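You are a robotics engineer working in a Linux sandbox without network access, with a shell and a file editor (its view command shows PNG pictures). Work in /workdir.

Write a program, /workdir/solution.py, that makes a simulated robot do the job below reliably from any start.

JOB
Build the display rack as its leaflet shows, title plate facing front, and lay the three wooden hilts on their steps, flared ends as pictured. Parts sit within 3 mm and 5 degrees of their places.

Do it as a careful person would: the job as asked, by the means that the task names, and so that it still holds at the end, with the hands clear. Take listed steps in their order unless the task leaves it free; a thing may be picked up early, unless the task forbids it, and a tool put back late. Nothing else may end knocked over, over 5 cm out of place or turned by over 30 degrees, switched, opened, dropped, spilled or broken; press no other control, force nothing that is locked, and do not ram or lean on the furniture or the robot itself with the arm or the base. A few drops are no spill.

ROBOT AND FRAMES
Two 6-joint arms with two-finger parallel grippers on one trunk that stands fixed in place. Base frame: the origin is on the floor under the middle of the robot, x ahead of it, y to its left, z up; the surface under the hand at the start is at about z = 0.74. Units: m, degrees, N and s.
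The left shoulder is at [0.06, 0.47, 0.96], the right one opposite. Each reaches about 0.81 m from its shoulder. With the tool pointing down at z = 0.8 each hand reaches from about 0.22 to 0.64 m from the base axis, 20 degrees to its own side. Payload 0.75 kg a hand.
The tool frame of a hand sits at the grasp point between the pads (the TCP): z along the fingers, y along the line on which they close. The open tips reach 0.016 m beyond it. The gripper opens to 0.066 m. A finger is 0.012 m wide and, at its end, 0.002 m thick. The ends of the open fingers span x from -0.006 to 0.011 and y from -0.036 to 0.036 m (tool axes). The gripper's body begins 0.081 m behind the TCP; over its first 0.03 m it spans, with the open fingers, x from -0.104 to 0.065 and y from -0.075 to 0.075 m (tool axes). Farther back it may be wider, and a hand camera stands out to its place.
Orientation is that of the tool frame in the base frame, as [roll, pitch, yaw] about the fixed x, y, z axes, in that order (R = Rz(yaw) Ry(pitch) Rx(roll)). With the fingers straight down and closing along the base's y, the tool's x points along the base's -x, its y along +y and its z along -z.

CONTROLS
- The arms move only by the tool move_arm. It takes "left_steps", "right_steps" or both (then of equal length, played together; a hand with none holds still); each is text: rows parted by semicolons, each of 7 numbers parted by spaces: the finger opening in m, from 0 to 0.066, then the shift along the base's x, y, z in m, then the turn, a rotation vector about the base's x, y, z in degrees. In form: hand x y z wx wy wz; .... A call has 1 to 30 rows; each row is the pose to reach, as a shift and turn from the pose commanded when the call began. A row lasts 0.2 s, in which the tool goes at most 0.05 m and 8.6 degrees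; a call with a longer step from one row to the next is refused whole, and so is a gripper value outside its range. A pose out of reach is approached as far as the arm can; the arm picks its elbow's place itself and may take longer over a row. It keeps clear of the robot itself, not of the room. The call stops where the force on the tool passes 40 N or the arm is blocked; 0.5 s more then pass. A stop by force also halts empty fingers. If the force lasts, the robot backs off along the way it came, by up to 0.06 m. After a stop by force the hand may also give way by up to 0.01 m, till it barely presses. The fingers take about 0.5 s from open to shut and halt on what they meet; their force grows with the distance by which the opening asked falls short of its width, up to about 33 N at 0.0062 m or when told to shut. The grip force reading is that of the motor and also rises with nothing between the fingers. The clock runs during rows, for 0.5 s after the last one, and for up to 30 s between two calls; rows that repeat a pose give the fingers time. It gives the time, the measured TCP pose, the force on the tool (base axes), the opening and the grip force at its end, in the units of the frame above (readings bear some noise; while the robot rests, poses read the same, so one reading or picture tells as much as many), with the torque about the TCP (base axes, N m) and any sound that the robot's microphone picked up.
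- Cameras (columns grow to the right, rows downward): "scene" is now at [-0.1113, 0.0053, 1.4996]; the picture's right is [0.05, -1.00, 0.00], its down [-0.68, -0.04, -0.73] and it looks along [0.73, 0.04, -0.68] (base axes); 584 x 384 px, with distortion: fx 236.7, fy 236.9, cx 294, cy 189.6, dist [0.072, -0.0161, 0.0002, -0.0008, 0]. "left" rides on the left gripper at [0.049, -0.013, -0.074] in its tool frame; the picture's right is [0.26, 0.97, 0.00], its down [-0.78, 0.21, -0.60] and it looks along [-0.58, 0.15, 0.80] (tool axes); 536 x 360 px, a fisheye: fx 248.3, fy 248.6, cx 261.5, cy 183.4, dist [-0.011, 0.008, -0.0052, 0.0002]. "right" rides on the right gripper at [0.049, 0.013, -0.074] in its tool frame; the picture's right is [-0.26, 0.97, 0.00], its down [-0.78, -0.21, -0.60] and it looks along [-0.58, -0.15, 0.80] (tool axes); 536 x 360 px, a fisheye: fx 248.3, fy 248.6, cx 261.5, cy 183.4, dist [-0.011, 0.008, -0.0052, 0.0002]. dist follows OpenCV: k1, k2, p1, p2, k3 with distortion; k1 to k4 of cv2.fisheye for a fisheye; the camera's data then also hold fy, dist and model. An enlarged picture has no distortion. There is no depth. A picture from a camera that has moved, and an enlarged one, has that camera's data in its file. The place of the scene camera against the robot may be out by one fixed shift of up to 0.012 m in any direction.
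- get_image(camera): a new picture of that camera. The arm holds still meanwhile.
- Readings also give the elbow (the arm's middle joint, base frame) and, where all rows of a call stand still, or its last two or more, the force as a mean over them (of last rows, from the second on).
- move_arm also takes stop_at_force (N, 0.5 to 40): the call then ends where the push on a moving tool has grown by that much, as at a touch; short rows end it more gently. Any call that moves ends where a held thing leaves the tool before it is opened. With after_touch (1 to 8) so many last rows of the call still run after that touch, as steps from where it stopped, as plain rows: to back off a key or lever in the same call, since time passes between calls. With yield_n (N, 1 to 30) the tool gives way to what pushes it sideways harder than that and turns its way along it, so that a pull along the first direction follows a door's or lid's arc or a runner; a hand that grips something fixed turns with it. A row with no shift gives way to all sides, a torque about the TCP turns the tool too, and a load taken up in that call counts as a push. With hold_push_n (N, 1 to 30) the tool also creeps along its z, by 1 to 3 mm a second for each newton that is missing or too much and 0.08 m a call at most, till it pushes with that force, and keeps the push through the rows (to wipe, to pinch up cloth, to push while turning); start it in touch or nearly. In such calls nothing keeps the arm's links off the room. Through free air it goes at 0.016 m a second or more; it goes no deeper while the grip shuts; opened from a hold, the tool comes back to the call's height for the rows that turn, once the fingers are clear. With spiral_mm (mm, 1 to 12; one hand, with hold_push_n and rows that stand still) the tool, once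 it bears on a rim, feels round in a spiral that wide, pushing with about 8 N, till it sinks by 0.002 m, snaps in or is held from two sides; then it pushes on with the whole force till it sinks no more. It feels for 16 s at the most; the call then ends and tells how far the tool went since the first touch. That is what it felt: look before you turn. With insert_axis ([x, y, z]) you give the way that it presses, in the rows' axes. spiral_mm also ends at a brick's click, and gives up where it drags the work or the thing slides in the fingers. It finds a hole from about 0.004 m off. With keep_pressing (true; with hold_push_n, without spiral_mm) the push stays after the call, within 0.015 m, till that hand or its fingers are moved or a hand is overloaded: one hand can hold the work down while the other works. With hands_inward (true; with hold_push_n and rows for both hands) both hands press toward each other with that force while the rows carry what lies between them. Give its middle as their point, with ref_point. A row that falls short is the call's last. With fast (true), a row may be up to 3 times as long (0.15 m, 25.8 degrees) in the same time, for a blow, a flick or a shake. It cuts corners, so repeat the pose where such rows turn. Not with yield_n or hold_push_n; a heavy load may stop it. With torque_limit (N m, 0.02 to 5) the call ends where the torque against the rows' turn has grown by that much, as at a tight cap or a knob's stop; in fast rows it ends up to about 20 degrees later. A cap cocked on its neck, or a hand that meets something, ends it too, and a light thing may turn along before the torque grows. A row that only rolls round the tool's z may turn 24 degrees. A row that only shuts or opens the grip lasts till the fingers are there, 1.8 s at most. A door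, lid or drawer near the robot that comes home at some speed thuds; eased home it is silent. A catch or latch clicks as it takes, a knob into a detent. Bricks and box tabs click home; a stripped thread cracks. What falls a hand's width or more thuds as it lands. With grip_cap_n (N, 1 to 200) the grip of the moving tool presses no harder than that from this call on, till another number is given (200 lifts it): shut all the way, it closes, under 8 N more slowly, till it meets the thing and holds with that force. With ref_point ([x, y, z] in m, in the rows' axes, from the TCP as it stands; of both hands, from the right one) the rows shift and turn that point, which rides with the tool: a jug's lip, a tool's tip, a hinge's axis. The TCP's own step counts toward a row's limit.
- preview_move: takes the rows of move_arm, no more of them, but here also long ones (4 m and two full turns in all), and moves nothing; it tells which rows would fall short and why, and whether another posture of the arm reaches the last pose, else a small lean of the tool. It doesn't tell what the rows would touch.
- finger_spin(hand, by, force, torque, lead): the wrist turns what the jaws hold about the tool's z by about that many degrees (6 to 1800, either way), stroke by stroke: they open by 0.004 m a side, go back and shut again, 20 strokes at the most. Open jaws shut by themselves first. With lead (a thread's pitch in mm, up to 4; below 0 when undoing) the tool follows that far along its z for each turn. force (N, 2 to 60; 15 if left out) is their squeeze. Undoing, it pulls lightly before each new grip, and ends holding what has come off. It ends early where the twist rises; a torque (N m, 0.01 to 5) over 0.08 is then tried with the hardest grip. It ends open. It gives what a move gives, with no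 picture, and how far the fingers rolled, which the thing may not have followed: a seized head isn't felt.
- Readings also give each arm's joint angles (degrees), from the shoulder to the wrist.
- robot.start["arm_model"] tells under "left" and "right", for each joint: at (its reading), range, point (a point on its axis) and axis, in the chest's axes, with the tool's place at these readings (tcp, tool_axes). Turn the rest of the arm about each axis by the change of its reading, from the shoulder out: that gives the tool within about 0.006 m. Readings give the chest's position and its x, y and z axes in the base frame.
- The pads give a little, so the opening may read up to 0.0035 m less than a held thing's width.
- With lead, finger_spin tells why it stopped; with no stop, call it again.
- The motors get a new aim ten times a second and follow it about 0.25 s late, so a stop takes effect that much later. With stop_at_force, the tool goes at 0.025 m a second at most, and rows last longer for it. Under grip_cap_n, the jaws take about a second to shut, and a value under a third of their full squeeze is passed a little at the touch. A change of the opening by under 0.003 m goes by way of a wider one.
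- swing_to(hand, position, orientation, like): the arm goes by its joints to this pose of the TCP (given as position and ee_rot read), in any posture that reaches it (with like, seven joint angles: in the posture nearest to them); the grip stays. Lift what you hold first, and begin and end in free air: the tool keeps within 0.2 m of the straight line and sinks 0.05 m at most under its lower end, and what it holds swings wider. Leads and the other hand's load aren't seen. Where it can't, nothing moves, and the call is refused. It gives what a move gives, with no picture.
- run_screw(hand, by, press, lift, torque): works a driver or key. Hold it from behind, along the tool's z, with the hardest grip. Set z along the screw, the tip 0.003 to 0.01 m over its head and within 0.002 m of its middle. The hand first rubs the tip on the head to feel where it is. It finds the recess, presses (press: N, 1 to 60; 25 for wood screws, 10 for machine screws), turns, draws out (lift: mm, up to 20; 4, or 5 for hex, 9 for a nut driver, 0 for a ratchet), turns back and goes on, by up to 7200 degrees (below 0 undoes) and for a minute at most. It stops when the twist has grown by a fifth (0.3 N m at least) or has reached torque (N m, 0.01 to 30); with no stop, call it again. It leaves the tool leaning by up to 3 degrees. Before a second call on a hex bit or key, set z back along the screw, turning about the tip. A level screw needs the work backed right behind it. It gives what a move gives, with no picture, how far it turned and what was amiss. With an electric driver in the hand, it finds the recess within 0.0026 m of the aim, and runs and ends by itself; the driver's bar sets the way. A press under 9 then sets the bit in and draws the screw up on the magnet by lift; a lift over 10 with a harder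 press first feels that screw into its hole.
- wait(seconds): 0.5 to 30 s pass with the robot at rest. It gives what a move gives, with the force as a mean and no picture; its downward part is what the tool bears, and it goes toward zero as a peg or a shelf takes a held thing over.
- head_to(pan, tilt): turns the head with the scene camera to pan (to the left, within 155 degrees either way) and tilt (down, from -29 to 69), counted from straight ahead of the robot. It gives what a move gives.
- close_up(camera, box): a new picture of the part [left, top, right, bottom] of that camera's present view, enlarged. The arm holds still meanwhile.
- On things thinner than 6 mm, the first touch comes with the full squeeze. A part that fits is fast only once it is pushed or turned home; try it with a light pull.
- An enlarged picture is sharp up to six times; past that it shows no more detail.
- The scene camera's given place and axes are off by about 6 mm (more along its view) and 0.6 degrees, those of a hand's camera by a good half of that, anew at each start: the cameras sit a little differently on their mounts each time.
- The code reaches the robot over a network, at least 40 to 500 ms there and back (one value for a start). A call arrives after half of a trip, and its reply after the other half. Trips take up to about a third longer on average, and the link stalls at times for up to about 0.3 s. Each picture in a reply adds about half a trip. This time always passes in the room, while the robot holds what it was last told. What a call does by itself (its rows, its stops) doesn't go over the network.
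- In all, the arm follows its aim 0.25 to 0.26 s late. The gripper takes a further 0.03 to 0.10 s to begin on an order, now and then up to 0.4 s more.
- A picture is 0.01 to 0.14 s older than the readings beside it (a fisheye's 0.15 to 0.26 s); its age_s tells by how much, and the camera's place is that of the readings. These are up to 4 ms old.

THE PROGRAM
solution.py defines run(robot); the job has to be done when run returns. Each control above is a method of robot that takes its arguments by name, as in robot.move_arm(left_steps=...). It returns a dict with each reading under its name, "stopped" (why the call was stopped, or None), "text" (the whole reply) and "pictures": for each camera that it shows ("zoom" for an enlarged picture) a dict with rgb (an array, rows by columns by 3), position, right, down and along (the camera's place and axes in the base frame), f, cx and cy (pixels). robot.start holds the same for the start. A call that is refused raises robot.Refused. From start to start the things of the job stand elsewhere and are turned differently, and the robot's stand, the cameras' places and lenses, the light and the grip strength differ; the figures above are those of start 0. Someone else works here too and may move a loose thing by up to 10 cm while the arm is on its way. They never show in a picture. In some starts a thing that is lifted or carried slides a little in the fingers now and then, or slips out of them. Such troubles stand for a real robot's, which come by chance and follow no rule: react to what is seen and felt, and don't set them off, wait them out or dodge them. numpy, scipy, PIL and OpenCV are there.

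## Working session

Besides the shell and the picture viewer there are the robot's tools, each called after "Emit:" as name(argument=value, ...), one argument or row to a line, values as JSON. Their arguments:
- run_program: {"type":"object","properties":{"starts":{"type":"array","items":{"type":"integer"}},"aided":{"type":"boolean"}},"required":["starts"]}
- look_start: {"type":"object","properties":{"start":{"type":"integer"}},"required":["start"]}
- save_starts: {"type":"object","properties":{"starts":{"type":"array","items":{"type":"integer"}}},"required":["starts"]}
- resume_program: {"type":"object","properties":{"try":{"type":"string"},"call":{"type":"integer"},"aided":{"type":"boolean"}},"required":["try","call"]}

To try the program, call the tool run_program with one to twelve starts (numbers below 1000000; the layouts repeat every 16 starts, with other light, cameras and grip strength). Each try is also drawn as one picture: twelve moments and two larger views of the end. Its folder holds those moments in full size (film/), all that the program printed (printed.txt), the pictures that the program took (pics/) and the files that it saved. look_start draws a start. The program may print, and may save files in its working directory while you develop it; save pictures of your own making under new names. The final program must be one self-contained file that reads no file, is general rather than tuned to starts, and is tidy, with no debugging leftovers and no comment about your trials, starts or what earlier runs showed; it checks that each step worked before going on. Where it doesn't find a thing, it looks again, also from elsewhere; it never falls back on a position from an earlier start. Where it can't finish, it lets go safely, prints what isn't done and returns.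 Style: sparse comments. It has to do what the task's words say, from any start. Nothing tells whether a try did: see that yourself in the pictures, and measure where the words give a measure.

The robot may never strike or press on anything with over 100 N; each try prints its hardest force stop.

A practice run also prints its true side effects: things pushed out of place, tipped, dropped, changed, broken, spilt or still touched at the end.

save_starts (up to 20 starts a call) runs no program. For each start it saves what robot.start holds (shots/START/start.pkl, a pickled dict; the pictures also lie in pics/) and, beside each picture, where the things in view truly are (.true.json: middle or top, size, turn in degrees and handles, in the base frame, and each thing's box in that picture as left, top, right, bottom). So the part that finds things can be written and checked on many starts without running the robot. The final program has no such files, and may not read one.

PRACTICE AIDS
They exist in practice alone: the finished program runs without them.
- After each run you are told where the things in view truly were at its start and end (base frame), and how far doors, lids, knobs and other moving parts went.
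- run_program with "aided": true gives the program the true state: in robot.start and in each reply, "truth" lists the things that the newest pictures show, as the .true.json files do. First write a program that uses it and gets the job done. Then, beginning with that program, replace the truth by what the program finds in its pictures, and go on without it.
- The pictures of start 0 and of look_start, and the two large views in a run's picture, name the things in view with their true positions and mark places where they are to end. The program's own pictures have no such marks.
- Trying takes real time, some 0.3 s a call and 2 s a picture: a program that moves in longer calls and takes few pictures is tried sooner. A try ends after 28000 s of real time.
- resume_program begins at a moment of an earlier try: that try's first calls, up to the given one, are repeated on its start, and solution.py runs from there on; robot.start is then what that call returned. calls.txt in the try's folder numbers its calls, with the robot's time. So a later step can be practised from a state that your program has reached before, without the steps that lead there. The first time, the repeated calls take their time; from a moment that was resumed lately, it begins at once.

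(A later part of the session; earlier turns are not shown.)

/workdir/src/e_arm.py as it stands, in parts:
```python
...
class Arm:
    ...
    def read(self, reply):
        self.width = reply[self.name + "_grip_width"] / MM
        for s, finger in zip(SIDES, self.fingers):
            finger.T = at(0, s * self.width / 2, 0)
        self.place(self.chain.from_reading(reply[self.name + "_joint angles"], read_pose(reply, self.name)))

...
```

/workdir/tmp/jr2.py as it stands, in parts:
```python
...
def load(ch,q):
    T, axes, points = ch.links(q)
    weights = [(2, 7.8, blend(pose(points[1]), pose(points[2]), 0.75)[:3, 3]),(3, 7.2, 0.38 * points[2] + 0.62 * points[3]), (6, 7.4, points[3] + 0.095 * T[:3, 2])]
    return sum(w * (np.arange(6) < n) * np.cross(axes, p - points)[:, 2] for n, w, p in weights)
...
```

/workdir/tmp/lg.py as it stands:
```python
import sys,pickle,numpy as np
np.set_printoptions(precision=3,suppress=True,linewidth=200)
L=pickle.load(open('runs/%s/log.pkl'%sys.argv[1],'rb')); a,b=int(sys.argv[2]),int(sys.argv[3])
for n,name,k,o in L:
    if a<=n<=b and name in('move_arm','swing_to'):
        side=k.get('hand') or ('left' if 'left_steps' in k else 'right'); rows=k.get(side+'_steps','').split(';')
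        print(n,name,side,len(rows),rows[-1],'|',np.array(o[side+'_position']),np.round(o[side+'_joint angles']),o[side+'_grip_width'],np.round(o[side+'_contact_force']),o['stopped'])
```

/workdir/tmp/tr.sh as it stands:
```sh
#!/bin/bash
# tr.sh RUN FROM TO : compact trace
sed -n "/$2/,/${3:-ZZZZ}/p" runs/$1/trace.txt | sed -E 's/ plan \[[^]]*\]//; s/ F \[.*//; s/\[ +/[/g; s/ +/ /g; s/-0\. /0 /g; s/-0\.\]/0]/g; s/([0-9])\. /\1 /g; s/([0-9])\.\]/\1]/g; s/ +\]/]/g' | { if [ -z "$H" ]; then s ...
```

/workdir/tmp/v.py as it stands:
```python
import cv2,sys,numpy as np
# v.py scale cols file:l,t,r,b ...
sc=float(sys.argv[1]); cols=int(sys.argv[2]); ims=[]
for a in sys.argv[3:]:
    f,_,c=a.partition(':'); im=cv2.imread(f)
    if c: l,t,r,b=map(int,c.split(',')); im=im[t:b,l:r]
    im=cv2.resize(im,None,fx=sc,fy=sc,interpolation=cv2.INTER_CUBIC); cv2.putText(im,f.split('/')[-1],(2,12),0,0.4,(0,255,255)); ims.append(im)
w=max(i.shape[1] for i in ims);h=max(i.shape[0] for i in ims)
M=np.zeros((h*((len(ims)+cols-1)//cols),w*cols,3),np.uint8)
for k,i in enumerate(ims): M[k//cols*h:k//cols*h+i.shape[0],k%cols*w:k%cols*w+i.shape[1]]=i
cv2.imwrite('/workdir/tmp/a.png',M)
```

```bash
cd /workdir; cat tmp/sc3.py; echo ------; W=210 tmp/tr.sh 023_start34 '===== right saddle of step 3' | head -80
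```

```text
from dev import *
from scipy.optimize import minimize
H,F,U,y,Q=pickle.load(open('tmp/sc.pkl','rb')); A=np.concatenate([H,F],1)*1000; U=U*1000
def box(P,x,z):
    d=np.stack([P[...,0]-x,P[...,2]-z],-1); return (np.linalg.norm(np.maximum(d,0),axis=-1)+np.minimum(d.max(-1),0)).min(1)
def parts(p):
    a=box(A,p[0],p[1]); r=np.hypot(A[...,0]-60,A[...,1]-470); Hh=H*1000
    r=np.hypot(Hh[...,0]-60,Hh[...,1]-470); d=np.stack([r-p[2],Hh[...,2]-p[3]],-1); b=(np.linalg.norm(np.maximum(d,0),axis=-1)+np.minimum(d.max(-1),0)).min(1)
    d=np.stack([r-p[4],Hh[...,2]-p[5]],-1); c=(np.linalg.norm(np.maximum(d,0),axis=-1)+np.minimum(d.max(-1),0)).min(1)
    return a,b,c
def loss(p):
    d=np.min(parts(p),0)-20; return (np.logaddexp(0,np.where(y,d,-d)/4)*np.where(y,8,1)).sum()
r=minimize(loss,[150,830,50,990,90,880],method='Nelder-Mead',options=dict(maxfev=260,initial_simplex=np.vstack([[150,830,50,990,90,880],[150,830,50,990,90,880]+15*np.eye(6)]))); p=r.x; print(p.round(),r.fun)
a,b,c=parts(p); d=np.min([a,b,c],0)
print('hits',np.sort(d[y==1]).round()[-30:]); print('free',np.sort(d[y==0]).round()[:80:2])
for i in np.argsort(-d*y)[:6]: print(np.degrees(Q[i]).round(),a[i].round(),b[i].round(),c[i].round())
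------
===== right saddle of step 3 490
-- state 490 right saddle of step 3 t=908
 look 494 r q0.64/520 cam [0.3 0.5 -1.5] | saddle m0.64 0.64/60 [-0.1 0.7 -0.7 -0.7 -3.6 0]
 look 496 r q0.63/483 cam [0.3 0.1 -0.8] | saddle m0.64 0.64/87 [-0.3 0.1 1.7 -0.5 3.4 -0.4]
 close_on 496 right saddle tilt 45 az 90 camz -0.2 at [14 0 7] w 16 centre [-170.7 285.7 16.3]
 TROUBLE 502 the saddle wasn't caught [30.0, 22.2]
 closed 502 width 30.0 off [3.72 -61.41 59.69 7.54 1.53 1.22]
-- state 502 right saddle of step 3 t=940
 look 505 r q0.80/312 cam [0.1 1 -0.6] | saddle m0.80 0.80/63 [0.6 -0.5 -1 0.1 0.1 0.3]
 look 507 r q0.77/334 cam [0.3 0.9 0.3] | saddle m0.75 0.75/93 [-0.1 0.2 0.4 0.6 -0.2 0.1]
 close_on 507 right saddle tilt 30 az 90 camz -1.0 at [-14 0 7] w 16 centre [-170.4 286.2 15.6]
 TROUBLE 513 the saddle wasn't caught [29.9, 22.2]
 closed 513 width 29.9 off [10.31 -26.2 50.35 -1.48 -4.56 -3.65]
===== right saddle of step 2 513
-- state 513 right saddle of step 2 t=965
 look 517 l q0.83/321 cam [-0.8 -0.4 -1.3] | saddle m0.93 0.93/71 [-0.8 -0.2 1.1 0.3 0.1 -0.5]
 look 519 l q0.84/338 cam [-1.1 -0.1 -0.2] | saddle m0.91 0.91/85 [0 -0.2 0.2 0.2 0 -0.1]
 close_on 519 left saddle tilt 30 az -175 camz -1.0 at [14 0 7] w 16 centre [-73.4 386 16.6]
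 closed 523 width 14.6 off [0.85 0.79 0.21 0.15 -0.02 -0.16]
 look 526 l q0.86/409 cam [-1.1 -0.4 -0.5] | saddle m0.88 0.88/84 [-0.6 0 -0.5 0.5 1.8 -0.3]
-- state 526 right saddle of step 2 t=992
 hand_over 526 [-29 72 136] tilt 49 az -113 camz -0.8
 look 528 l q0.78/610 cam [0.9 -1.3 0.2] | saddle m0.87 0.87/85 [0 -0.1 -0.1 0.2 0.2 0]
 look 530 r q0.70/673 cam [0.1 1.5 0.5] | saddle m0.72 0.72/43 [0.4 -0.9 -1.1 -0.6 -1.6 -0.3]
 look 532 r q0.74/617 cam [0.2 0.8 0.3] | saddle m0.69 0.69/46 [3.1 -3.8 -2.2 0.6 -1.1 0.6]
 close_on 532 right saddle tilt 51 az 111 camz -0.9 at [-1 0 5] w 16 centre [-25 74.9 133.7]
 TROUBLE 538 the saddle wasn't caught [29.8, 14.6]
 closed 538 width 29.8 off [4.75 -20.34 20.66 -2.02 -1.07 -0.96]
-- state 538 right saddle of step 2 t=1018
 hand_over 538 [-27 73 133] tilt 51 az -113 camz -0.8
 look 541 l q0.69/586 cam [0.3 -1.1 1.4] | saddle m0.28 0.28/77 [-0.5 -0.2 0 0 1.1 0.3]
 look 543 r q0.69/634 cam [0.1 1.1 0.7] | saddle m0.58 0.58/58 [-1.1 0.8 2.2 -0.2 -1.7 1.1]
 look 545 r q0.67/581 cam [0.2 0.6 0.4] | saddle m0.19 0.23/77 [0.2 5.6 1.4 -1.1 -0.8 0.9]
 close_on 545 right saddle tilt 54 az 111 camz -0.9 at [-1 0 5] w 16 centre [-33.6 72.4 146.6]
 TROUBLE 551 the saddle wasn't caught [30.1, 14.9]
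 closed 551 width 30.1 off [-6.18 -31.32 10.55 -3.09 0.29 0.66]
 put_down 551
```

```bash
cd /workdir; rm -f tmp/a.png; R=runs/023_start34; ./py tmp/v.py 1.3 2 $R/o_0528.jpg $R/o_0530.jpg $R/o_0532.jpg $R/o_0541.jpg; ./py tmp/lg.py 023_start34 527 540
```

```text
527 move_arm left 19 0.000000 0.019096 -0.292138 0.044836 2.417020 31.615153 87.064748 | [0.378 0.008 0.896] [ 41.  37.   0.  80.  55.  59. 110.] 0.0146 [-6.  6.  2.] None
529 move_arm right 28 0.030000 0.165550 0.599982 -0.155888 19.184032 58.590499 -96.919041 | [ 0.382 -0.063  0.942] [ 36.  28.   0.  84.  48.  66. 119.] 0.0299 [-7. -5.  1.] None
531 move_arm right 4 0.030000 -0.012715 0.021593 -0.036836 1.539244 0.143282 -0.317675 | [ 0.375 -0.042  0.915] [ 39.  31.   0.  86.  53.  60. 115.] 0.0298 [ 2. -2.  6.] None
533 move_arm right 3 0.030000 0.008209 0.008039 -0.011077 2.345154 0.212869 -0.135980 | [ 0.383 -0.034  0.906] [ 38.  33.   0.  85.  56.  60. 112.] 0.0292 [-6. -8.  9.] None
534 move_arm right 2 0.030000 -0.006227 0.007921 -0.008925 0.150002 0.020594 0.789487 | [ 0.385 -0.031  0.902] [ 38.  34.   0.  85.  57.  59. 110.] 0.0291 [-2. -9. 11.] None
535 move_arm right 3 0.030000 -0.000915 0.002443 -0.006700 -0.058902 0.094633 0.165382 | [ 0.385 -0.03   0.893] [ 38.  35.   0.  84.  58.  59. 110.] 0.0292 [ -4. -13.  10.] None
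536 move_arm right 2 0.000000 0.000000 0.000000 0.000000 0.000000 0.000000 0.000000 | [ 0.388 -0.033  0.889] [ 38.  36.   0.  84.  57.  59. 110.] 0.0 [ -4. -11.   8.] None
537 move_arm right 2 0.030000 0.000000 0.000000 0.000000 0.000000 0.000000 0.000000 | [ 0.371 -0.021  0.883] [ 40.  36.   0.  84.  57.  59. 110.] 0.0299 [-3. -3.  4.] None
538 move_arm right 4 0.030000 0.011281 -0.029910 0.035579 -0.640405 -1.329390 -0.742039 | [ 0.382 -0.047  0.907] [ 37.  32.   0.  86.  54.  62. 112.] 0.0298 [ 6.  5. -2.] None
539 move_arm right 27 0.030000 -0.158799 -0.593714 0.168476 -16.828684 -64.719694 95.462311 | [ 0.229 -0.642  1.091] [-54. -21.   0. 106.  10.  97. -58.] 0.0298 [ 3. -3.  3.] None
540 move_arm left 1 0.000000 0.001386 0.004249 0.013886 -2.915403 -0.268985 0.129104 | [0.378 0.006 0.901] [ 40.  37.   0.  81.  59.  59. 108.] 0.0149 [ 8. -8. -3.] None
```

View /workdir/tmp/a.png

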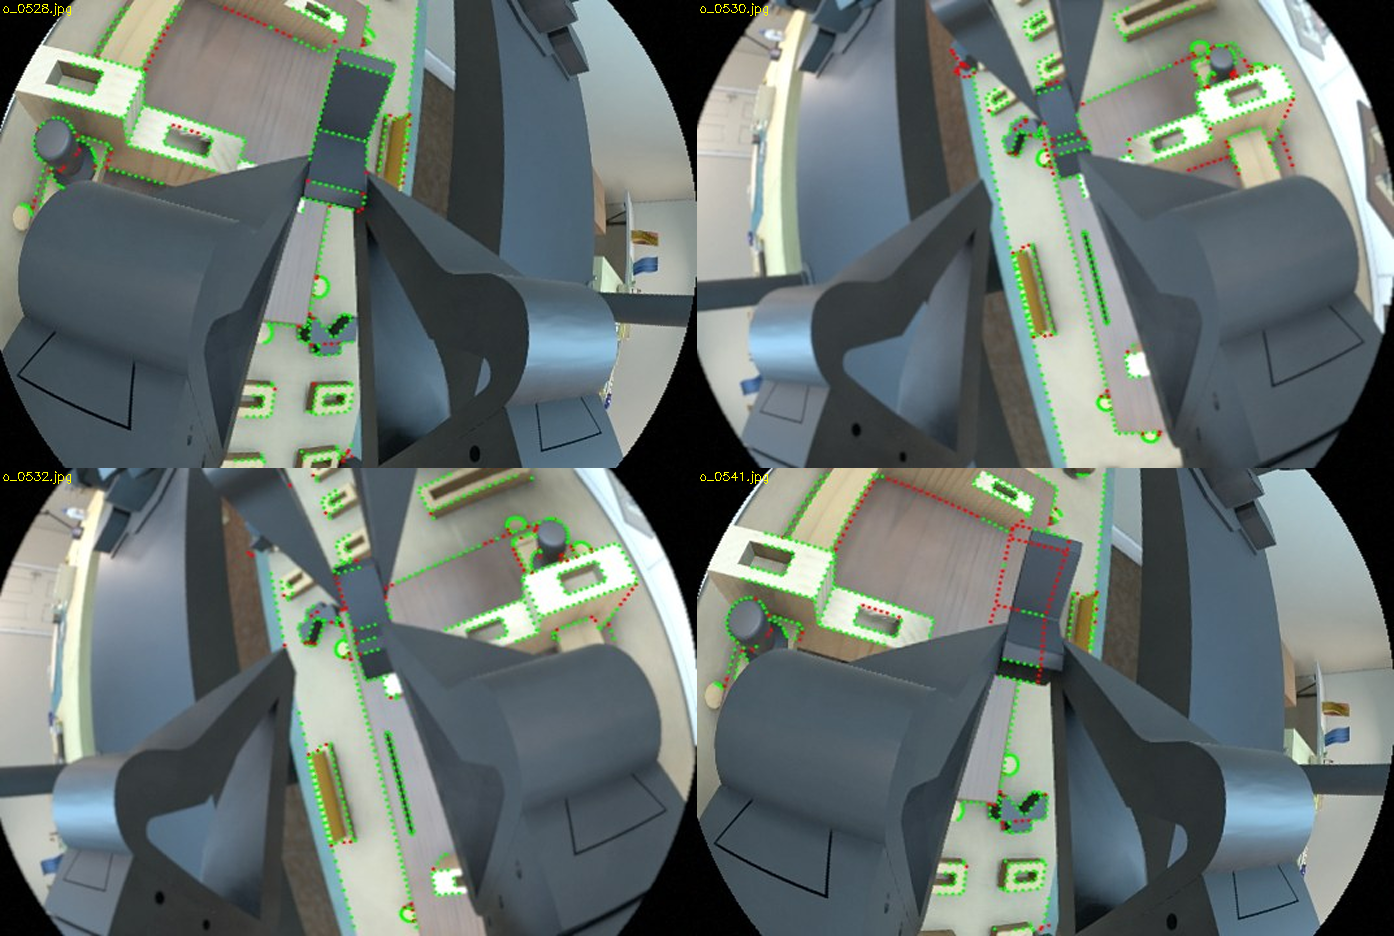

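```bash
cd /workdir; W=190 tmp/tr.sh 023_start34 '===== right upright' '===== left upright' | head -90
```

```text
===== right upright 28
-- state 28 right upright t=92
 look 31 l q0.82/730 cam [0.3 1.2 0.2] | upright m0.91 0.91/156 [-0.7 -0.4 0.5 -0.5 0.1 -0.2]
 look 33 l q0.80/592 cam [1.2 0.4 1] | upright m0.86 0.86/207 [0.1 0.1 -0.1 -0.1 0.3 0]
 close_on 33 left upright tilt 45 az 0 camz -1.0 at [-14 0 24] w 19 centre [57.7 215.1 53.7]
 closed 37 width 18.1 off [1.06 0.24 -0.52 0 -0.08 0.08]
 look 40 l q0.76/716 cam [1.2 0.2 0.4] | upright m0.78 0.78/240 [0.2 0.4 0 0 0.4 0.1]
-- state 40 right upright t=116
 hand_over 40 [-26 87 146] tilt 29 az -96 camz -1.0
 look 44 l q0.82/453 cam [0.1 -0.3 0.5] | upright m0.82 0.82/242 [0 0 0 0.2 0 0.1]
 look 46 r q0.69/647 cam [2.6 0.5 0.2] | upright m0.77 0.77/167 [0.8 2.2 1 0 -0.3 0.3]
 look 48 r q0.73/539 cam [0.3 1.6 0.6] | upright m0.83 0.83/241 [0.4 0.5 0.1 0.3 0.1 0.2]
 close_on 48 right upright tilt 32 az 94 camz -1.0 at [8 0 37] w 19 centre [-21.1 73.2 182.4]
 closed 52 width 18.2 off [-0.37 -0.86 -1.66 -0.04 0 0.02]
 look 57 r q0.73/562 cam [-1.9 -0.5 2] | upright m0.76 0.76/271 [0.4 -0.1 -0.2 0 -0.1 0]
-- state 57 right upright t=162
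 set_in 57 right upright right tilt 15 az 180 camz -0.9 [37 45 68 6 81 37]
 look 60 r q0.68/610 0.86/715 cam [0.5 -0.4 -0.7] | upright m0.79 0.70/273 0.91/208 [0 -0.1 0.1 -0.4 -0.1 -0.3]
 look 64 r q0.68/525 0.88/715 cam [-0.4 -0.3 0.2] | upright m0.80 0.70/272 0.92/226 [0 0.1 0 0.1 -0.1 0]
 inch 65 h 4.5->2.3 aim [0.7 -0.4 0] err [-1.1 -1.7 0] rot [-0.2 0.1 0.3]
 inch 66 h 2.0->2.1 aim [0.2 -0.1 0] err [-0.7 -1 0] rot [-0.1 0 0.4]
 PUSH 67 h -4.5->-1.2 aim [0 0 0] err [-0.4 -0.4 0] rot [-0.1 0 0.4]
 STIR 68 h -2.6 err [-0.8 0.1 0]
 look 72 r q0.66/482 0.87/675 cam [-0.2 -0.2 -0.2] | upright m0.77 0.67/271 0.91/197 [0.2 -0.2 1.7 -0.3 8.4 0.5]
 look 76 r q0.68/482 0.87/673 cam [-0.2 0.1 -0.1] | upright m0.79 0.70/278 0.92/197 [0 0.1 0.2 -0.8 0.3 -0.3]
 look 80 r q0.70/482 0.87/669 cam [-0.1 0.1 -0.2] | upright m0.82 0.75/276 0.92/194 [0 0 0.1 -0.4 0.2 -0.1]
 home 80 False [-0.76 -0.27 9.64 -0.13 7.36 0.42] w 18.3
 look 85 r q0.70/496 0.88/713 cam [-0.3 -0.8 0.3] | upright m0.82 0.75/277 0.92/220 [0.1 0.1 0.1 0.5 0.4 0.2]
 inch 86 h 4.5->2.9 aim [0.7 -0.4 0] err [-2 -0.5 0] rot [0.2 0.5 0.5]
 inch 87 h 2.0->1.4 aim [0.2 -0.1 0] err [-1.1 -0.4 0] rot [0.2 0.3 0.4]
 PUSH 88 h -4.5->-1.1 aim [0 0 0] err [0.3 -0.6 0] rot [0.3 0.2 0.3]
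 STIR 89 h -3.0 err [-0.2 -0.6 0]
 look 93 r q0.72/467 0.87/655 cam [-0.3 -0.4 -0.6] | upright m0.82 0.76/267 0.90/187 [0.1 -0.1 1.5 -0.1 7.7 0.2]
 look 97 r q0.75/459 0.87/649 cam [-0.1 -0.1 -0.3] | upright m0.85 0.82/265 0.90/185 [-0.1 0 0.3 -0.7 0.6 -0.2]
 look 101 r q0.74/457 0.87/641 cam [0 0 -0.2] | upright m0.84 0.80/267 0.90/182 [0 0 0.3 -0.5 0.5 -0.1]
 home 101 False [-0.02 -0.15 9.74 0.27 7.38 0.11] w 18.3
 look 106 r q0.72/488 0.88/669 cam [0 -0.4 -0.5] | upright m0.83 0.78/266 0.92/197 [-0.1 0 0.1 1 0.3 0.2]
 inch 107 h 4.5->4.1 aim [0.7 -0.4 0] err [-0.4 -0.5 0] rot [0.9 0.3 0.5]
 inch 108 h 2.0->2.2 aim [0.2 -0.1 0] err [-1.1 -0.5 0] rot [0.9 0.2 0.6]
 PUSH 109 h -4.5->-1.4 aim [0 0 0] err [-0.6 -0.9 0] rot [0.8 0.2 0.6]
 STIR 110 h -3.9 err [0.4 -1.1 0]
 look 114 r q0.72/439 0.88/605 cam [0 0.3 -0.3] | upright m0.82 0.76/254 0.93/160 [0.3 0 1.7 -0.4 7.5 0.1]
 look 118 r q0.71/429 0.88/592 cam [-0.1 0.2 -0.3] | upright m0.82 0.76/251 0.93/151 [-0.1 0 0.3 -0.6 0.6 -0.3]
 look 122 r q0.70/426 0.88/595 cam [0 0.2 -0.3] | upright m0.81 0.75/251 0.93/151 [-0.2 0 0.7 0 0.6 -0.1]
 home 122 False [1.27 -0.29 9.84 0.32 7.24 0.13] w 18.5
 TROUBLE 123 the upright jams [18.3, 32.1]
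-- state 123 right upright t=261
 set_in 123 right upright right tilt 12 az 13 camz -0.7 [43 31 95 -11 46 51]
 look 126 r q0.73/594 0.87/653 cam [-0.3 0 -0.8] | upright m0.87 0.82/252 0.93/168 [0 0.1 0.1 0.9 0.3 0.3]
 look 130 r q0.72/471 0.89/575 cam [0.1 -0.3 0.1] | upright m0.86 0.81/252 0.94/161 [0 0.1 0 0.2 0 0.1]
 inch 131 h 4.5->4.2 aim [0.7 -0.4 0] err [-0.8 0.1 0] rot [0 0.1 0.3]
 inch 132 h 2.0->0.3 aim [0.2 -0.1 0] err [-0.8 -0.4 0] rot [-0.1 0.3 0.4]
 PUSH 133 h -4.5->-0.3 aim [0 0 0] err [0.2 -0.2 0] rot [-0.1 0.1 0.3]
 STIR 134 h -2.8 err [2 -0.3 0]
 look 138 r q0.72/416 0.85/494 cam [0 0.1 -0.3] | upright m0.79 0.78/251 0.81/131 [0.1 -0.1 0 0.3 0.1 -0.1]
 home 138 True [1.8 -0.39 0.3 0.41 -0.17 0.3] w 18.2
 look 143 r q0.73/503 0.85/591 cam [-0.2 0.1 -0.5] | upright m0.85 0.88/188 0.82/185 [0 0.4 -0.3 -0.7 -0.1 -0.1]
 result [1.86 -0.32 0 -0.29 -0.25 0.18] merit 0.85
===== left upright 143
```

```bash
cd /workdir; W=190 tmp/tr.sh 023_start22 '===== left peg' '===== right saddle' | head -50; cat runs/023_start22/printed.txt; ls runs/023_start22 | head -20
```

```text
===== left peg 281
 search 281 peg
 hunt 11.7s {} [('peg', np.float64(0.91), [169, 312, 30], 0), ('peg', np.float64(0.83), [-150, -173, 10], 95)]
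-- state 289 left peg t=624
 look 292 l q0.00/74 cam [-0.8 0.1 0.9] | peg m0.00 0.00/74 [-2.5 0.3 -1.5 0.2 1.7 0]
 hunt 1.3s {'thorough': True, 'enough': 0.5} []
 NOT AS EXPECTED 2.0171086096412902e-27
-- state 292 left peg t=660
 look 295 l q0.77/321 cam [0.8 -0.5 0.3] | peg m0.79 0.79/62 [0.6 0.3 -0.3 -0.1 0.4 0]
 look 297 l q0.78/239 cam [1 -0.7 0] | peg m0.82 0.82/48 [-0.1 -0.1 0.1 0 -0.1 0]
 close_on 297 left peg tilt 45 az 45 camz -1.0 at [1 1 36] w 11.3 centre [169.5 312 30]
 closed 301 width 12.1 off [0.52 0.23 -0.63 -0.04 -0.15 -0.22]
 look 304 l q0.76/258 cam [1.5 -0.9 -0.3] | peg m0.76 0.76/28 [-0.3 -0.3 -0.2 0.7 0 0]
-- state 304 left peg t=692
 set_in 304 left peg left tilt 45 az -90 camz -1.0 [24 33 98 57 47 72]
 look 308 l q0.69/534 0.81/867 cam [-1 -1.2 -0.7] | peg m0.74 0.74/27 0.74/56 [0.3 -0.4 -0.4 -1.3 -0.7 -0.1]| host 0.83/290 [13.8 -69.6 19.2] roll 0.2
 look 312 l q0.74/581 0.80/859 cam [-0.9 -0.7 -0.5] | peg m0.64 0.59/26 0.67/54 [0 0.1 0 0 0 0]| host 0.84/272 [13.7 -69.7 19.2] roll 0.2
 inch 313 h 4.5->3.4 aim [0.4 0.7 0] err [-1.6 0.2 0] rot [-0.5 -0.1 0.3]
 inch 314 h 2.0->0.8 aim [0.1 0.2 0] err [-1.2 0.5 0] rot [-0.6 -0.3 0.1]
 PUSH 315 h -4.5->-5.9 aim [0 0 0] err [-1.3 1 0] rot [-0.4 0.1 0.3]
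 look 319 l q0.75/586 0.81/775 cam [-0.9 -0.5 -0.8] | peg m0.59 0.43/28 0.73/33 [0 -0.1 -0.4 0.9 0.3 -0.1]| host 0.86/253 [13.8 -69.8 19.1] roll 0.3
 home 319 True [0.49 -0.44 0.01 -1.18 0.92 0.76] w 11.6
 look 324 l q0.74/646 0.82/840 cam [-0.8 -0.5 -0.6] | peg m0.76 0.61/55 0.93/48 [-0.1 0.6 0.3 -0.4 -0.9 0]| host 0.86/245 [13.7 -69.8 19] roll 0.2
 result [0.14 0.06 0.28 -0.3 0.56 0.76] merit 0.76
===== right saddle of step 3 324
right peg: the peg can't be seen in the fingers
right peg: the peg can't be seen in the fingers
right saddle of step 3: the saddle wasn't caught
right saddle of step 3: the left arm refuses: it found no way there; nothing moved
right saddle of step 2: the left arm can't get there in a straight line
right saddle of step 2: the left arm refuses: row 1 steps farther than a row can; nothing moved
R upR: s 1/1 | L upR: 1/1 | rail: s 1/1 1/1 N | R peg: H T T FAILED PUT | L peg: SEARCH moved 1/1 | R3: T moved moved T FAILED | R2: moved T T FAILED
calls 357 sim 857 real 1569 cpu 252
calls.txt
end.pkl
film
film.png
log.pkl
o_0014.jpg
o_0016.jpg
o_0019.jpg
o_0022.jpg
o_0024.jpg
o_0027.jpg
o_0031.jpg
o_0033.jpg
o_0040.jpg
o_0043.jpg
o_0047.jpg
o_0055.jpg
o_0060.jpg
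o_0063.jpg
o_0065.jpg
```

```bash
cd /workdir; for f in runs/0{19,2}*/trace.txt; do awk -v f=$f '/^=====/{g=$2" "$3} /result/{ if (g ~ /upright/) print f, g, $0}' $f; done | sed -E 's/runs\///; s/\/trace.txt//; s/ +/ /g'; for f in runs/023*/trace.txt; do grep -o 'host [^|]*' $f | tail -2; done; grep -n -i "upright\|plinth" shots/0/pics/000_scene.true.json | head; ./py - <<'E'
import json
for n in range(4):
    d=json.load(open('/workdir/shots/%d/pics/000_scene.true.json'%n)); d=d['things'] if isinstance(d,dict) else d
    print([(t['name'],t['centre'],t.get('size'),t['yaw']) for t in d if 'plinth' in t['name'] or 'upright' in t['name'] or 'plate' in t['name']])
E
```

```text
021_start22 right upright old(self,arm,goal); say(' result',diff(goal.world,part.world),'merit %.2f'%part.merit)
021_start29 right upright old(self,arm,goal); say(' result',diff(goal.world,part.world),'merit %.2f'%part.merit)
021_start34 right upright old(self,arm,goal); say(' result',diff(goal.world,part.world),'merit %.2f'%part.merit)
021_start48 right upright old(self,arm,goal); say(' result',diff(goal.world,part.world),'merit %.2f'%part.merit)
022_start22 right upright result [0.27 0.4 0.43 0.55 0.01 0.53] merit 0.86
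022_start22 left upright result [ 1.08 0.27 0.27 0.22 -0.27 0.28] merit 0.83
022_start29 right upright result [ 0.35 -0.28 0.64 -0.18 -0.16 0.1 ] merit 0.87
022_start29 left upright result [ 0.32 0.51 0.57 0.43 -0.05 0.27] merit 0.82
022_start34 right upright result [ 1.54 -0.38 0.11 -0.37 -0.1 -0.03] merit 0.84
022_start34 left upright result [0.62 0.3 0.06 0.27 0. 0.05] merit 0.87
022_start48 right upright result [ 1.61 -0.07 0.06 0.18 -0.27 -0.14] merit 0.79
022_start48 left upright result [ 1.18 0.22 0.37 0.2 -0.09 -0. ] merit 0.83
023_start22 right upright result [ 0.23 0.45 0.42 0.61 -0. 0.68] merit 0.85
023_start22 left upright result [ 1.22 0.12 0.36 0.27 -0.27 0.07] merit 0.84
023_start29 right upright result [ 0.65 0.08 0.45 0.42 -0.03 0.2 ] merit 0.88
023_start29 left upright result [ 0.63 0.48 0.42 0.49 -0.03 0.24] merit 0.84
023_start34 right upright result [ 1.86 -0.32 -0. -0.29 -0.25 0.18] merit 0.85
023_start34 left upright result [1.11 0.24 0.1 0.1 0.17 0.14] merit 0.87
023_start48 right upright result [ 1.55 -0.02 -0.01 0.05 -0.3 0.15] merit 0.87
023_start48 left upright result [ 1.19 0.25 0.28 0.19 -0.12 0.04] merit 0.83
host 0.86/245 [ 13.7 -69.8  19. ] roll 0.2 
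host 0.82/433 [13.1 70.4 19.4] roll 0.3
host 0.80/135 [ 13.3 -70.4  19.2] roll -0.3
host 0.87/175 [ 13.1 -70.1  19.3] roll -0.1
host 0.70/92 [ 13.8 -69.9  19.3] roll -0.3 
host 0.88/393 [12.9 70.  19.4] roll 0.2
host 0.84/352 [ 13.6 -69.2  19.8] roll 0.3 
host 0.78/297 [13.5 71.  19.7] roll 0.6 SHORT -0.58
1:{"time_s": 0.0, "things": [{"name": "stepped upright", "centre": [0.513, 0.275, 0.805], "size": [0.019, 0.15, 0.105], "yaw": -90.0, "tilt": 0, "foot_top_z": [0.753, 0.858], "box": [230, 183, 244, 227]}, {"name": "stepped upright", "centre": [0.513, 0.345, 0.805], "size": [0.019, 0.15, 0.105], "yaw": -90.0, "tilt": 0, "foot_top_z": [0.753, 0.858], "box": [211, 183, 227, 226]}, {"name": "oak tie rail", "centre": [0.606, -0.305, 0.759], "size": [0.232, 0.024, 0.014], "yaw": -122.0, "tilt": 0, "foot_top_z": [0.752, 0.766]}, {"name": "locking peg", "centre": [0.337, 0.307, 0.782], "size": [0.021, 0.021, 0.06], "yaw": -108.0, "tilt": 0, "foot_top_z": [0.752, 0.812], "box": [213, 241, 221, 253]}, {"name": "locking peg", "centre": [0.39, 0.445, 0.782], "size": [0.021, 0.021, 0.06], "yaw": -73.0, "tilt": 0, "foot_top_z": [0.752, 0.812], "box": [178, 227, 188, 239]}, {"name": "hilt saddle", "centre": [0.284, 0.264, 0.768], "size": [0.016, 0.042, 0.031], "yaw": 83.0, "tilt": 3, "foot_top_z": [0.751, 0.784], "box": [220, 256, 231, 271]}, {"name": "hilt saddle", "centre": [0.292, 0.161, 0.767], "size": [0.016, 0.042, 0.031], "yaw": -70.0, "tilt": 0, "foot_top_z": [0.752, 0.783], "box": [253, 255, 261, 269]}, {"name": "hilt saddle", "centre": [0.45, 0.516, 0.754], "size": [0.016, 0.042, 0.031], "yaw": 179.0, "tilt": 29, "foot_top_z": [0.73, 0.778], "box": [166, 220, 179, 229]}, {"name": "hilt saddle", "centre": [0.649, 0.289, 0.767], "size": [0.016, 0.042, 0.031], "yaw": -85.0, "tilt":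 0, "foot_top_z": [0.752, 0.783]}, {"name": "hilt saddle", "centre": [0.569, 0.472, 0.767], "size": [0.016, 0.042, 0.031], "yaw": 2.0, "tilt": 0, "foot_top_z": [0.752, 0.783], "box": [188, 197, 201, 204]}, {"name": "hilt saddle", "centre": [0.5, 0.473, 0.767], "size": [0.016, 0.042, 0.031], "yaw": 59.0, "tilt": 0, "foot_top_z": [0.752, 0.783], "box": [182, 207, 194, 218]}, {"name": "brass title plate", "centre": [0.303, 0.06, 0.767], "size": [0.08, 0.003, 0.03], "yaw": -90.0, "tilt": 0, "foot_top_z": [0.752, 0.782], "box": [275, 258, 299, 263]}, {"name": "cream wooden hilt", "centre": [0.408, -0.25, 0.774], "size": [0.21, 0.038, 0.038], "yaw": -90.0, "tilt": 0, "foot_top_z": [0.755, 0.793], "box": [345, 232, 394, 242]}, {"name": "red wooden hilt", "centre": [0.483, -0.25, 0.774], "size": [0.21, 0.038, 0.038], "yaw": -90.0, "tilt": 0, "foot_top_z": [0.755, 0.793], "box": [342, 217, 387, 225]}, {"name": "brown wooden hilt", "centre": [0.333, -0.25, 0.774], "size": [0.21, 0.038, 0.038], "yaw": -90.0, "tilt": 0, "foot_top_z": [0.755, 0.793], "box": [347, 250, 413, 263]}, {"name": "walnut plinth", "centre": [0.456, 0.06, 0.761], "size": [0.3, 0.195, 0.019], "yaw": -90.0, "tilt": 0, "foot_top_z": [0.752, 0.771], "box": [246, 205, 330, 250]}]}
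[('stepped upright', [0.513, 0.275, 0.805], [0.019, 0.15, 0.105], -90.0), ('stepped upright', [0.513, 0.345, 0.805], [0.019, 0.15, 0.105], -90.0), ('brass title plate', [0.303, 0.06, 0.767], [0.08, 0.003, 0.03], -90.0), ('walnut plinth', [0.456, 0.06, 0.761], [0.3, 0.195, 0.019], -90.0)]
[('stepped upright', [0.513, 0.225, 0.805], [0.019, 0.15, 0.105], -90.0), ('stepped upright', [0.513, 0.295, 0.805], [0.019, 0.15, 0.105], -90.0), ('brass title plate', [0.303, 0.01, 0.767], [0.08, 0.003, 0.03], -90.0), ('walnut plinth', [0.455, 0.01, 0.761], [0.3, 0.195, 0.019], -90.0)]
[('stepped upright', [0.463, 0.125, 0.805], [0.019, 0.15, 0.105], -90.0), ('stepped upright', [0.463, 0.195, 0.805], [0.019, 0.15, 0.105], -90.0), ('brass title plate', [0.253, -0.09, 0.767], [0.08, 0.003, 0.03], -90.0), ('walnut plinth', [0.405, -0.09, 0.761], [0.3, 0.195, 0.019], -90.0)]
[('stepped upright', [0.613, 0.225, 0.805], [0.019, 0.15, 0.105], -90.0), ('stepped upright', [0.613, 0.295, 0.805], [0.019, 0.15, 0.105], -90.0), ('brass title plate', [0.403, 0.01, 0.767], [0.08, 0.003, 0.03], -90.0), ('walnut plinth', [0.556, 0.01, 0.761], [0.3, 0.195, 0.019], -90.0)]
```

```bash
cd /workdir; rm -f tmp/a.png; R=runs/023_start34; ./py tmp/v.py 1.5 1 $R/o_0064.jpg $R/o_0072.jpg; cat tmp/m1.py | head -40
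```

```text
import sys; sys.path.insert(0,'tmp')
from t2 import *
ims=[]
for run in sorted(glob.glob('runs/015_*')):
    n=int(run.split('start')[1]); b=bench(run)
    o=Overhead(b.views,(-0.28,-0.58),(0.36,0.58),0.002); im=o.rgb.astype(np.uint8)[...,::-1].copy()
    # mat mask by colour
    d=np.abs(np.log((o.image+6)/(b.views[0].mat+6))); d=np.log((o.image+6)/(b.views[0].mat+6)); d=np.abs(d-d.mean(-1,keepdims=True)).max(-1)<0.06
    G=o.ground*1000; cols=(G[0,:,0]>-170)&(G[0,:,0]<140); prof=d[:,cols].mean(1); ys=G[:,0,1][prof>0.45]
    rows=np.abs(G[:,0,1])<400; px=d[rows].mean(0); xs=G[0,:,0][px>0.35]
    print(n%16,'y',ys.min().round(),ys.max().round(),'x',xs.min().round(),xs.max().round())
    for y in(-425,419.6): v=int((0.58-y/1000)/0.002); cv2.line(im,(0,v),(40,v),(0,0,255))
    ims.append(cv2.resize(im,None,fx=0.75,fy=0.75))
sheet(ims,6)
```

View /workdir/tmp/a.png

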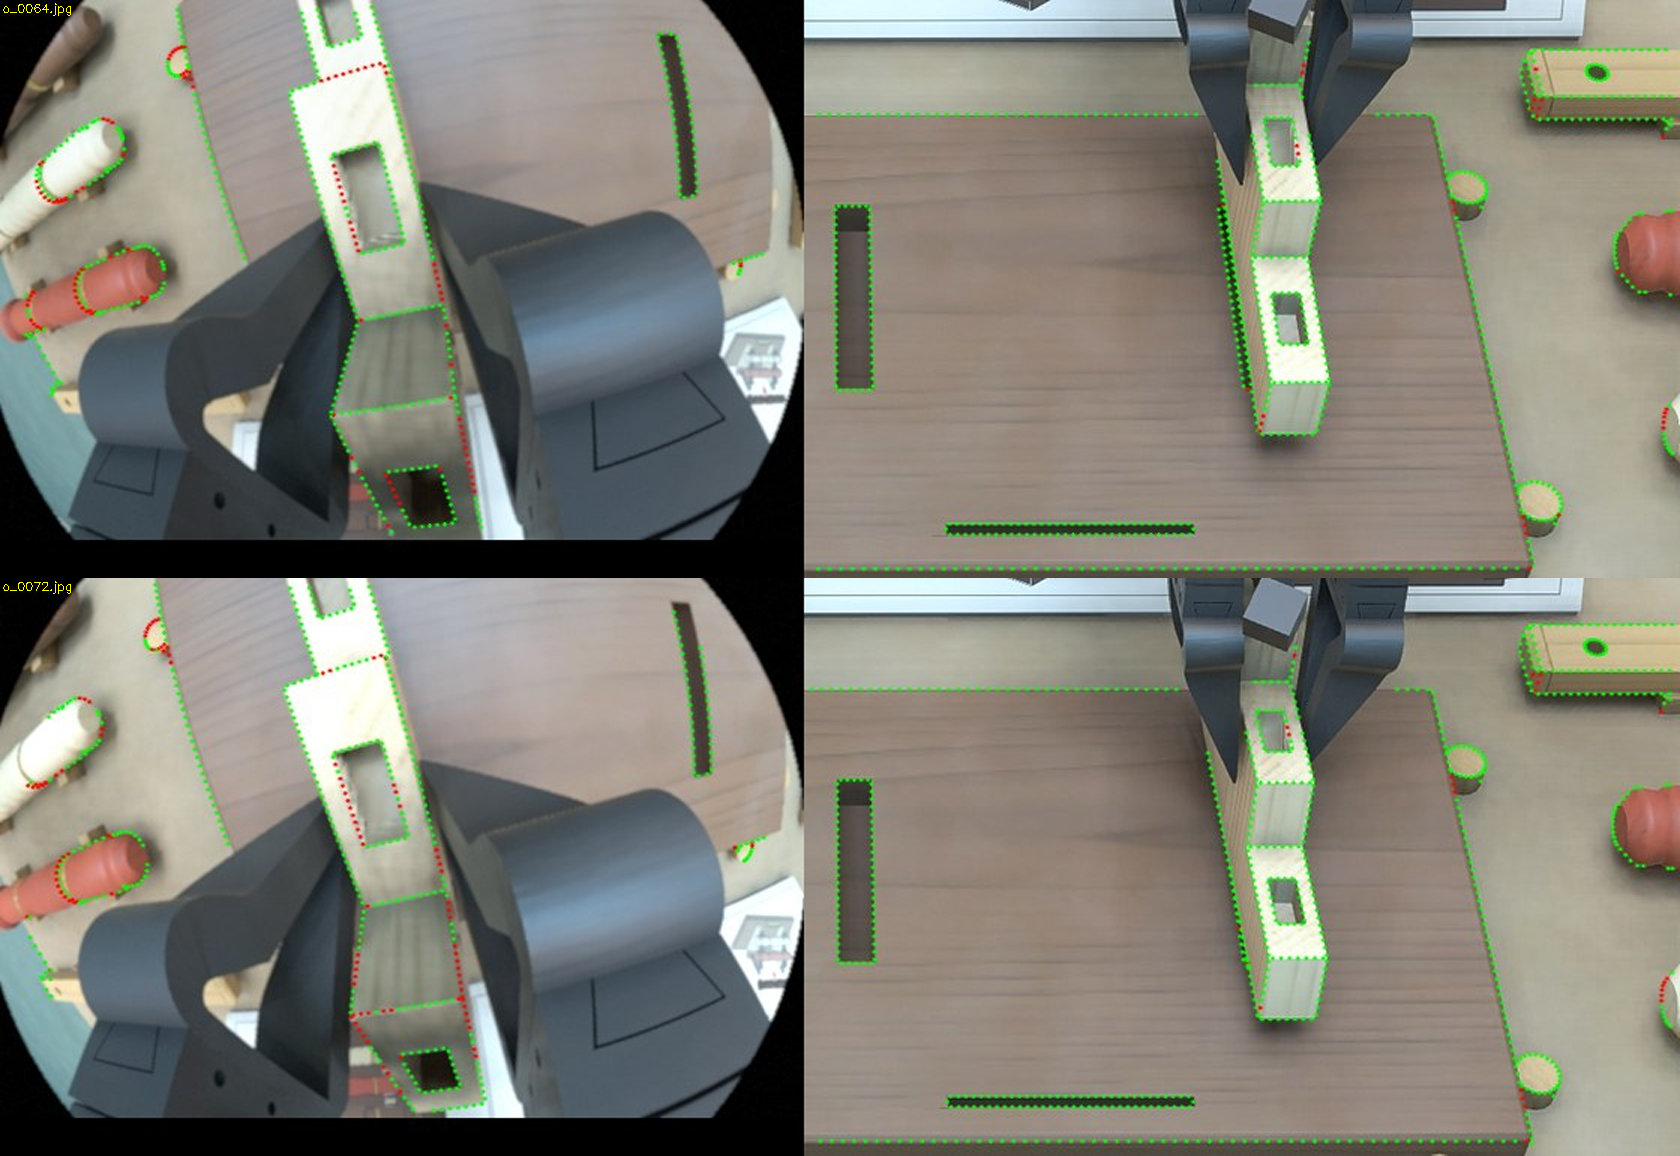

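```bash
cd /workdir; cat > tmp/g.py <<'E'
import sys,pickle,numpy as np,re,glob
np.set_printoptions(precision=1,suppress=True,linewidth=200)
for run in sorted(glob.glob('runs/02[23]_*')):
    L={n:(name,k,o) for n,name,k,o in pickle.load(open(run+'/log.pkl','rb'))}
    T=open(run+'/trace.txt').read().split('\n')
    for i,l in enumerate(T):
        if l.startswith(' hand_over') and 'close_on' in T[i+4]:
            a=int(T[i+1].split()[1]); b=int(T[i+3].split()[1]); g='left' if T[i+1].split()[2]=='l' else 'right'
            P=[np.array(L[n][2][g+'_position'])*1000 for n in range(a-1,b) if g+'_position' in L[n][2]]
            f=lambda s:re.sub(r' +',' ',s.split('|')[1])[:70]
            print(run[5:],a,'drift',P[-1]-P[0],f(T[i+2]),f(T[i+3]),T[i+5].strip()[:22])
E
./py tmp/g.py
```

```text
022_start22 230 drift [ 0.5  0.8 -2.5]  rail m0.47 0.51/112 [ 1. -6.2 -1.6 -0.5 -0.5 3.1]  rail m0.24 0.41/122 [-1.2 -1.1 -0.1 -0. -1.1 0.2] closed 239 width 23.0 
022_start34 44 drift [ 1.7 -0.8  0.6]  upright m0.77 0.77/168 [ 1. 2.3 1. -0. -0.4 0.3]  upright m0.83 0.83/238 [0.3 0.8 0.1 0.2 0.1 0.3] closed 52 width 18.0 oTraceback (most recent call last):
  File "/workdir/tmp/g.py", line 7, in <module>
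    if l.startswith(' hand_over') and 'close_on' in T[i+4]:
                                                    ~^^^^^
IndexError: list index out of range
```

```bash
cd /workdir; sed -i "s/T=open(run+'\/trace.txt').read().split('\\\\n')/T=open(run+'\/trace.txt').read().split('\\\\n')+['']*6/" tmp/g.py; ./py tmp/g.py | cut -c1-210
```

```text
022_start22 230 drift [ 0.5  0.8 -2.5]  rail m0.47 0.51/112 [ 1. -6.2 -1.6 -0.5 -0.5 3.1]  rail m0.24 0.41/122 [-1.2 -1.1 -0.1 -0. -1.1 0.2] closed 239 width 23.0 
022_start34 44 drift [ 1.7 -0.8  0.6]  upright m0.77 0.77/168 [ 1. 2.3 1. -0. -0.4 0.3]  upright m0.83 0.83/238 [0.3 0.8 0.1 0.2 0.1 0.3] closed 52 width 18.0 o
023_start22 222 drift [-1.8  0.1 -2.8]  peg m0.85 0.85/52 [-0.1 -0.8 1.5 0.3 -0.8 -0. ]  peg m0.77 0.77/44 [ 0.1 -0.4 -1.3 0.7 -0.4 0. ] closed 230 width 19.4 
023_start29 224 drift [-1.  -0.1 -3.3]  peg m0.79 0.79/56 [-2.4 -0.3 -3.8 -0.9 -0.6 0. ]  peg m0.70 0.70/46 [ 0.6 -0.1 -1.1 0.5 0.3 0. ] closed 232 width 19.3 
023_start29 335 drift [ 2.3 -0.2  0.6]  saddle m0.63 0.63/50 [-0.8 2.1 0.8 -0.4 0.4 0.9]  saddle m0.59 0.59/70 [ 0.9 -0.1 0.8 -1.3 0. 0.9] closed 343 width 14.9 
023_start34 44 drift [ 1.7 -0.8  0.6]  upright m0.77 0.77/167 [ 0.8 2.2 1. -0. -0.3 0.3]  upright m0.83 0.83/241 [0.4 0.5 0.1 0.3 0.1 0.2] closed 52 width 18.2 o
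023_start34 157 drift [ 0.   1.  -2.8]  upright m0.73 0.73/110 [ 2.3 -0.5 0.3 -0.9 -0.4 0.3]  upright m0.81 0.81/144 [ 1.3 -0.7 -0. 0.8 0.2 0.2] closed 165 width 18.3 
023_start34 172 drift [-0.6  0.   1.9]  upright m0.77 0.77/162 [-1.7 -1.3 -0. 0.2 0.3 -1.5]  upright m0.77 0.77/197 [-0.4 0.2 -0. 0.1 -0.2 -0.2] closed 180 width 18.1 
023_start34 359 drift [ 1.  -1.8  0.6]  peg m0.79 0.79/51 [-0. -1.4 -2. 0.5 -0.7 0. ]  peg m0.77 0.77/47 [-0.6 0.1 -0. -0.2 0.3 0. ] closed 368 width 19.6 
023_start34 528 drift [ 2.6  1.5 -4.5]  saddle m0.72 0.72/43 [ 0.4 -0.9 -1.1 -0.6 -1.6 -0.3]  saddle m0.69 0.69/46 [ 3.1 -3.8 -2.2 0.6 -1.1 0.6] TROUBLE 538 the saddle
023_start34 541 drift [ 8.6 11.4 -3.4]  saddle m0.58 0.58/58 [-1.1 0.8 2.2 -0.2 -1.7 1.1]  saddle m0.19 0.23/77 [ 0.2 5.6 1.4 -1.1 -0.8 0.9] TROUBLE 551 the saddle
```

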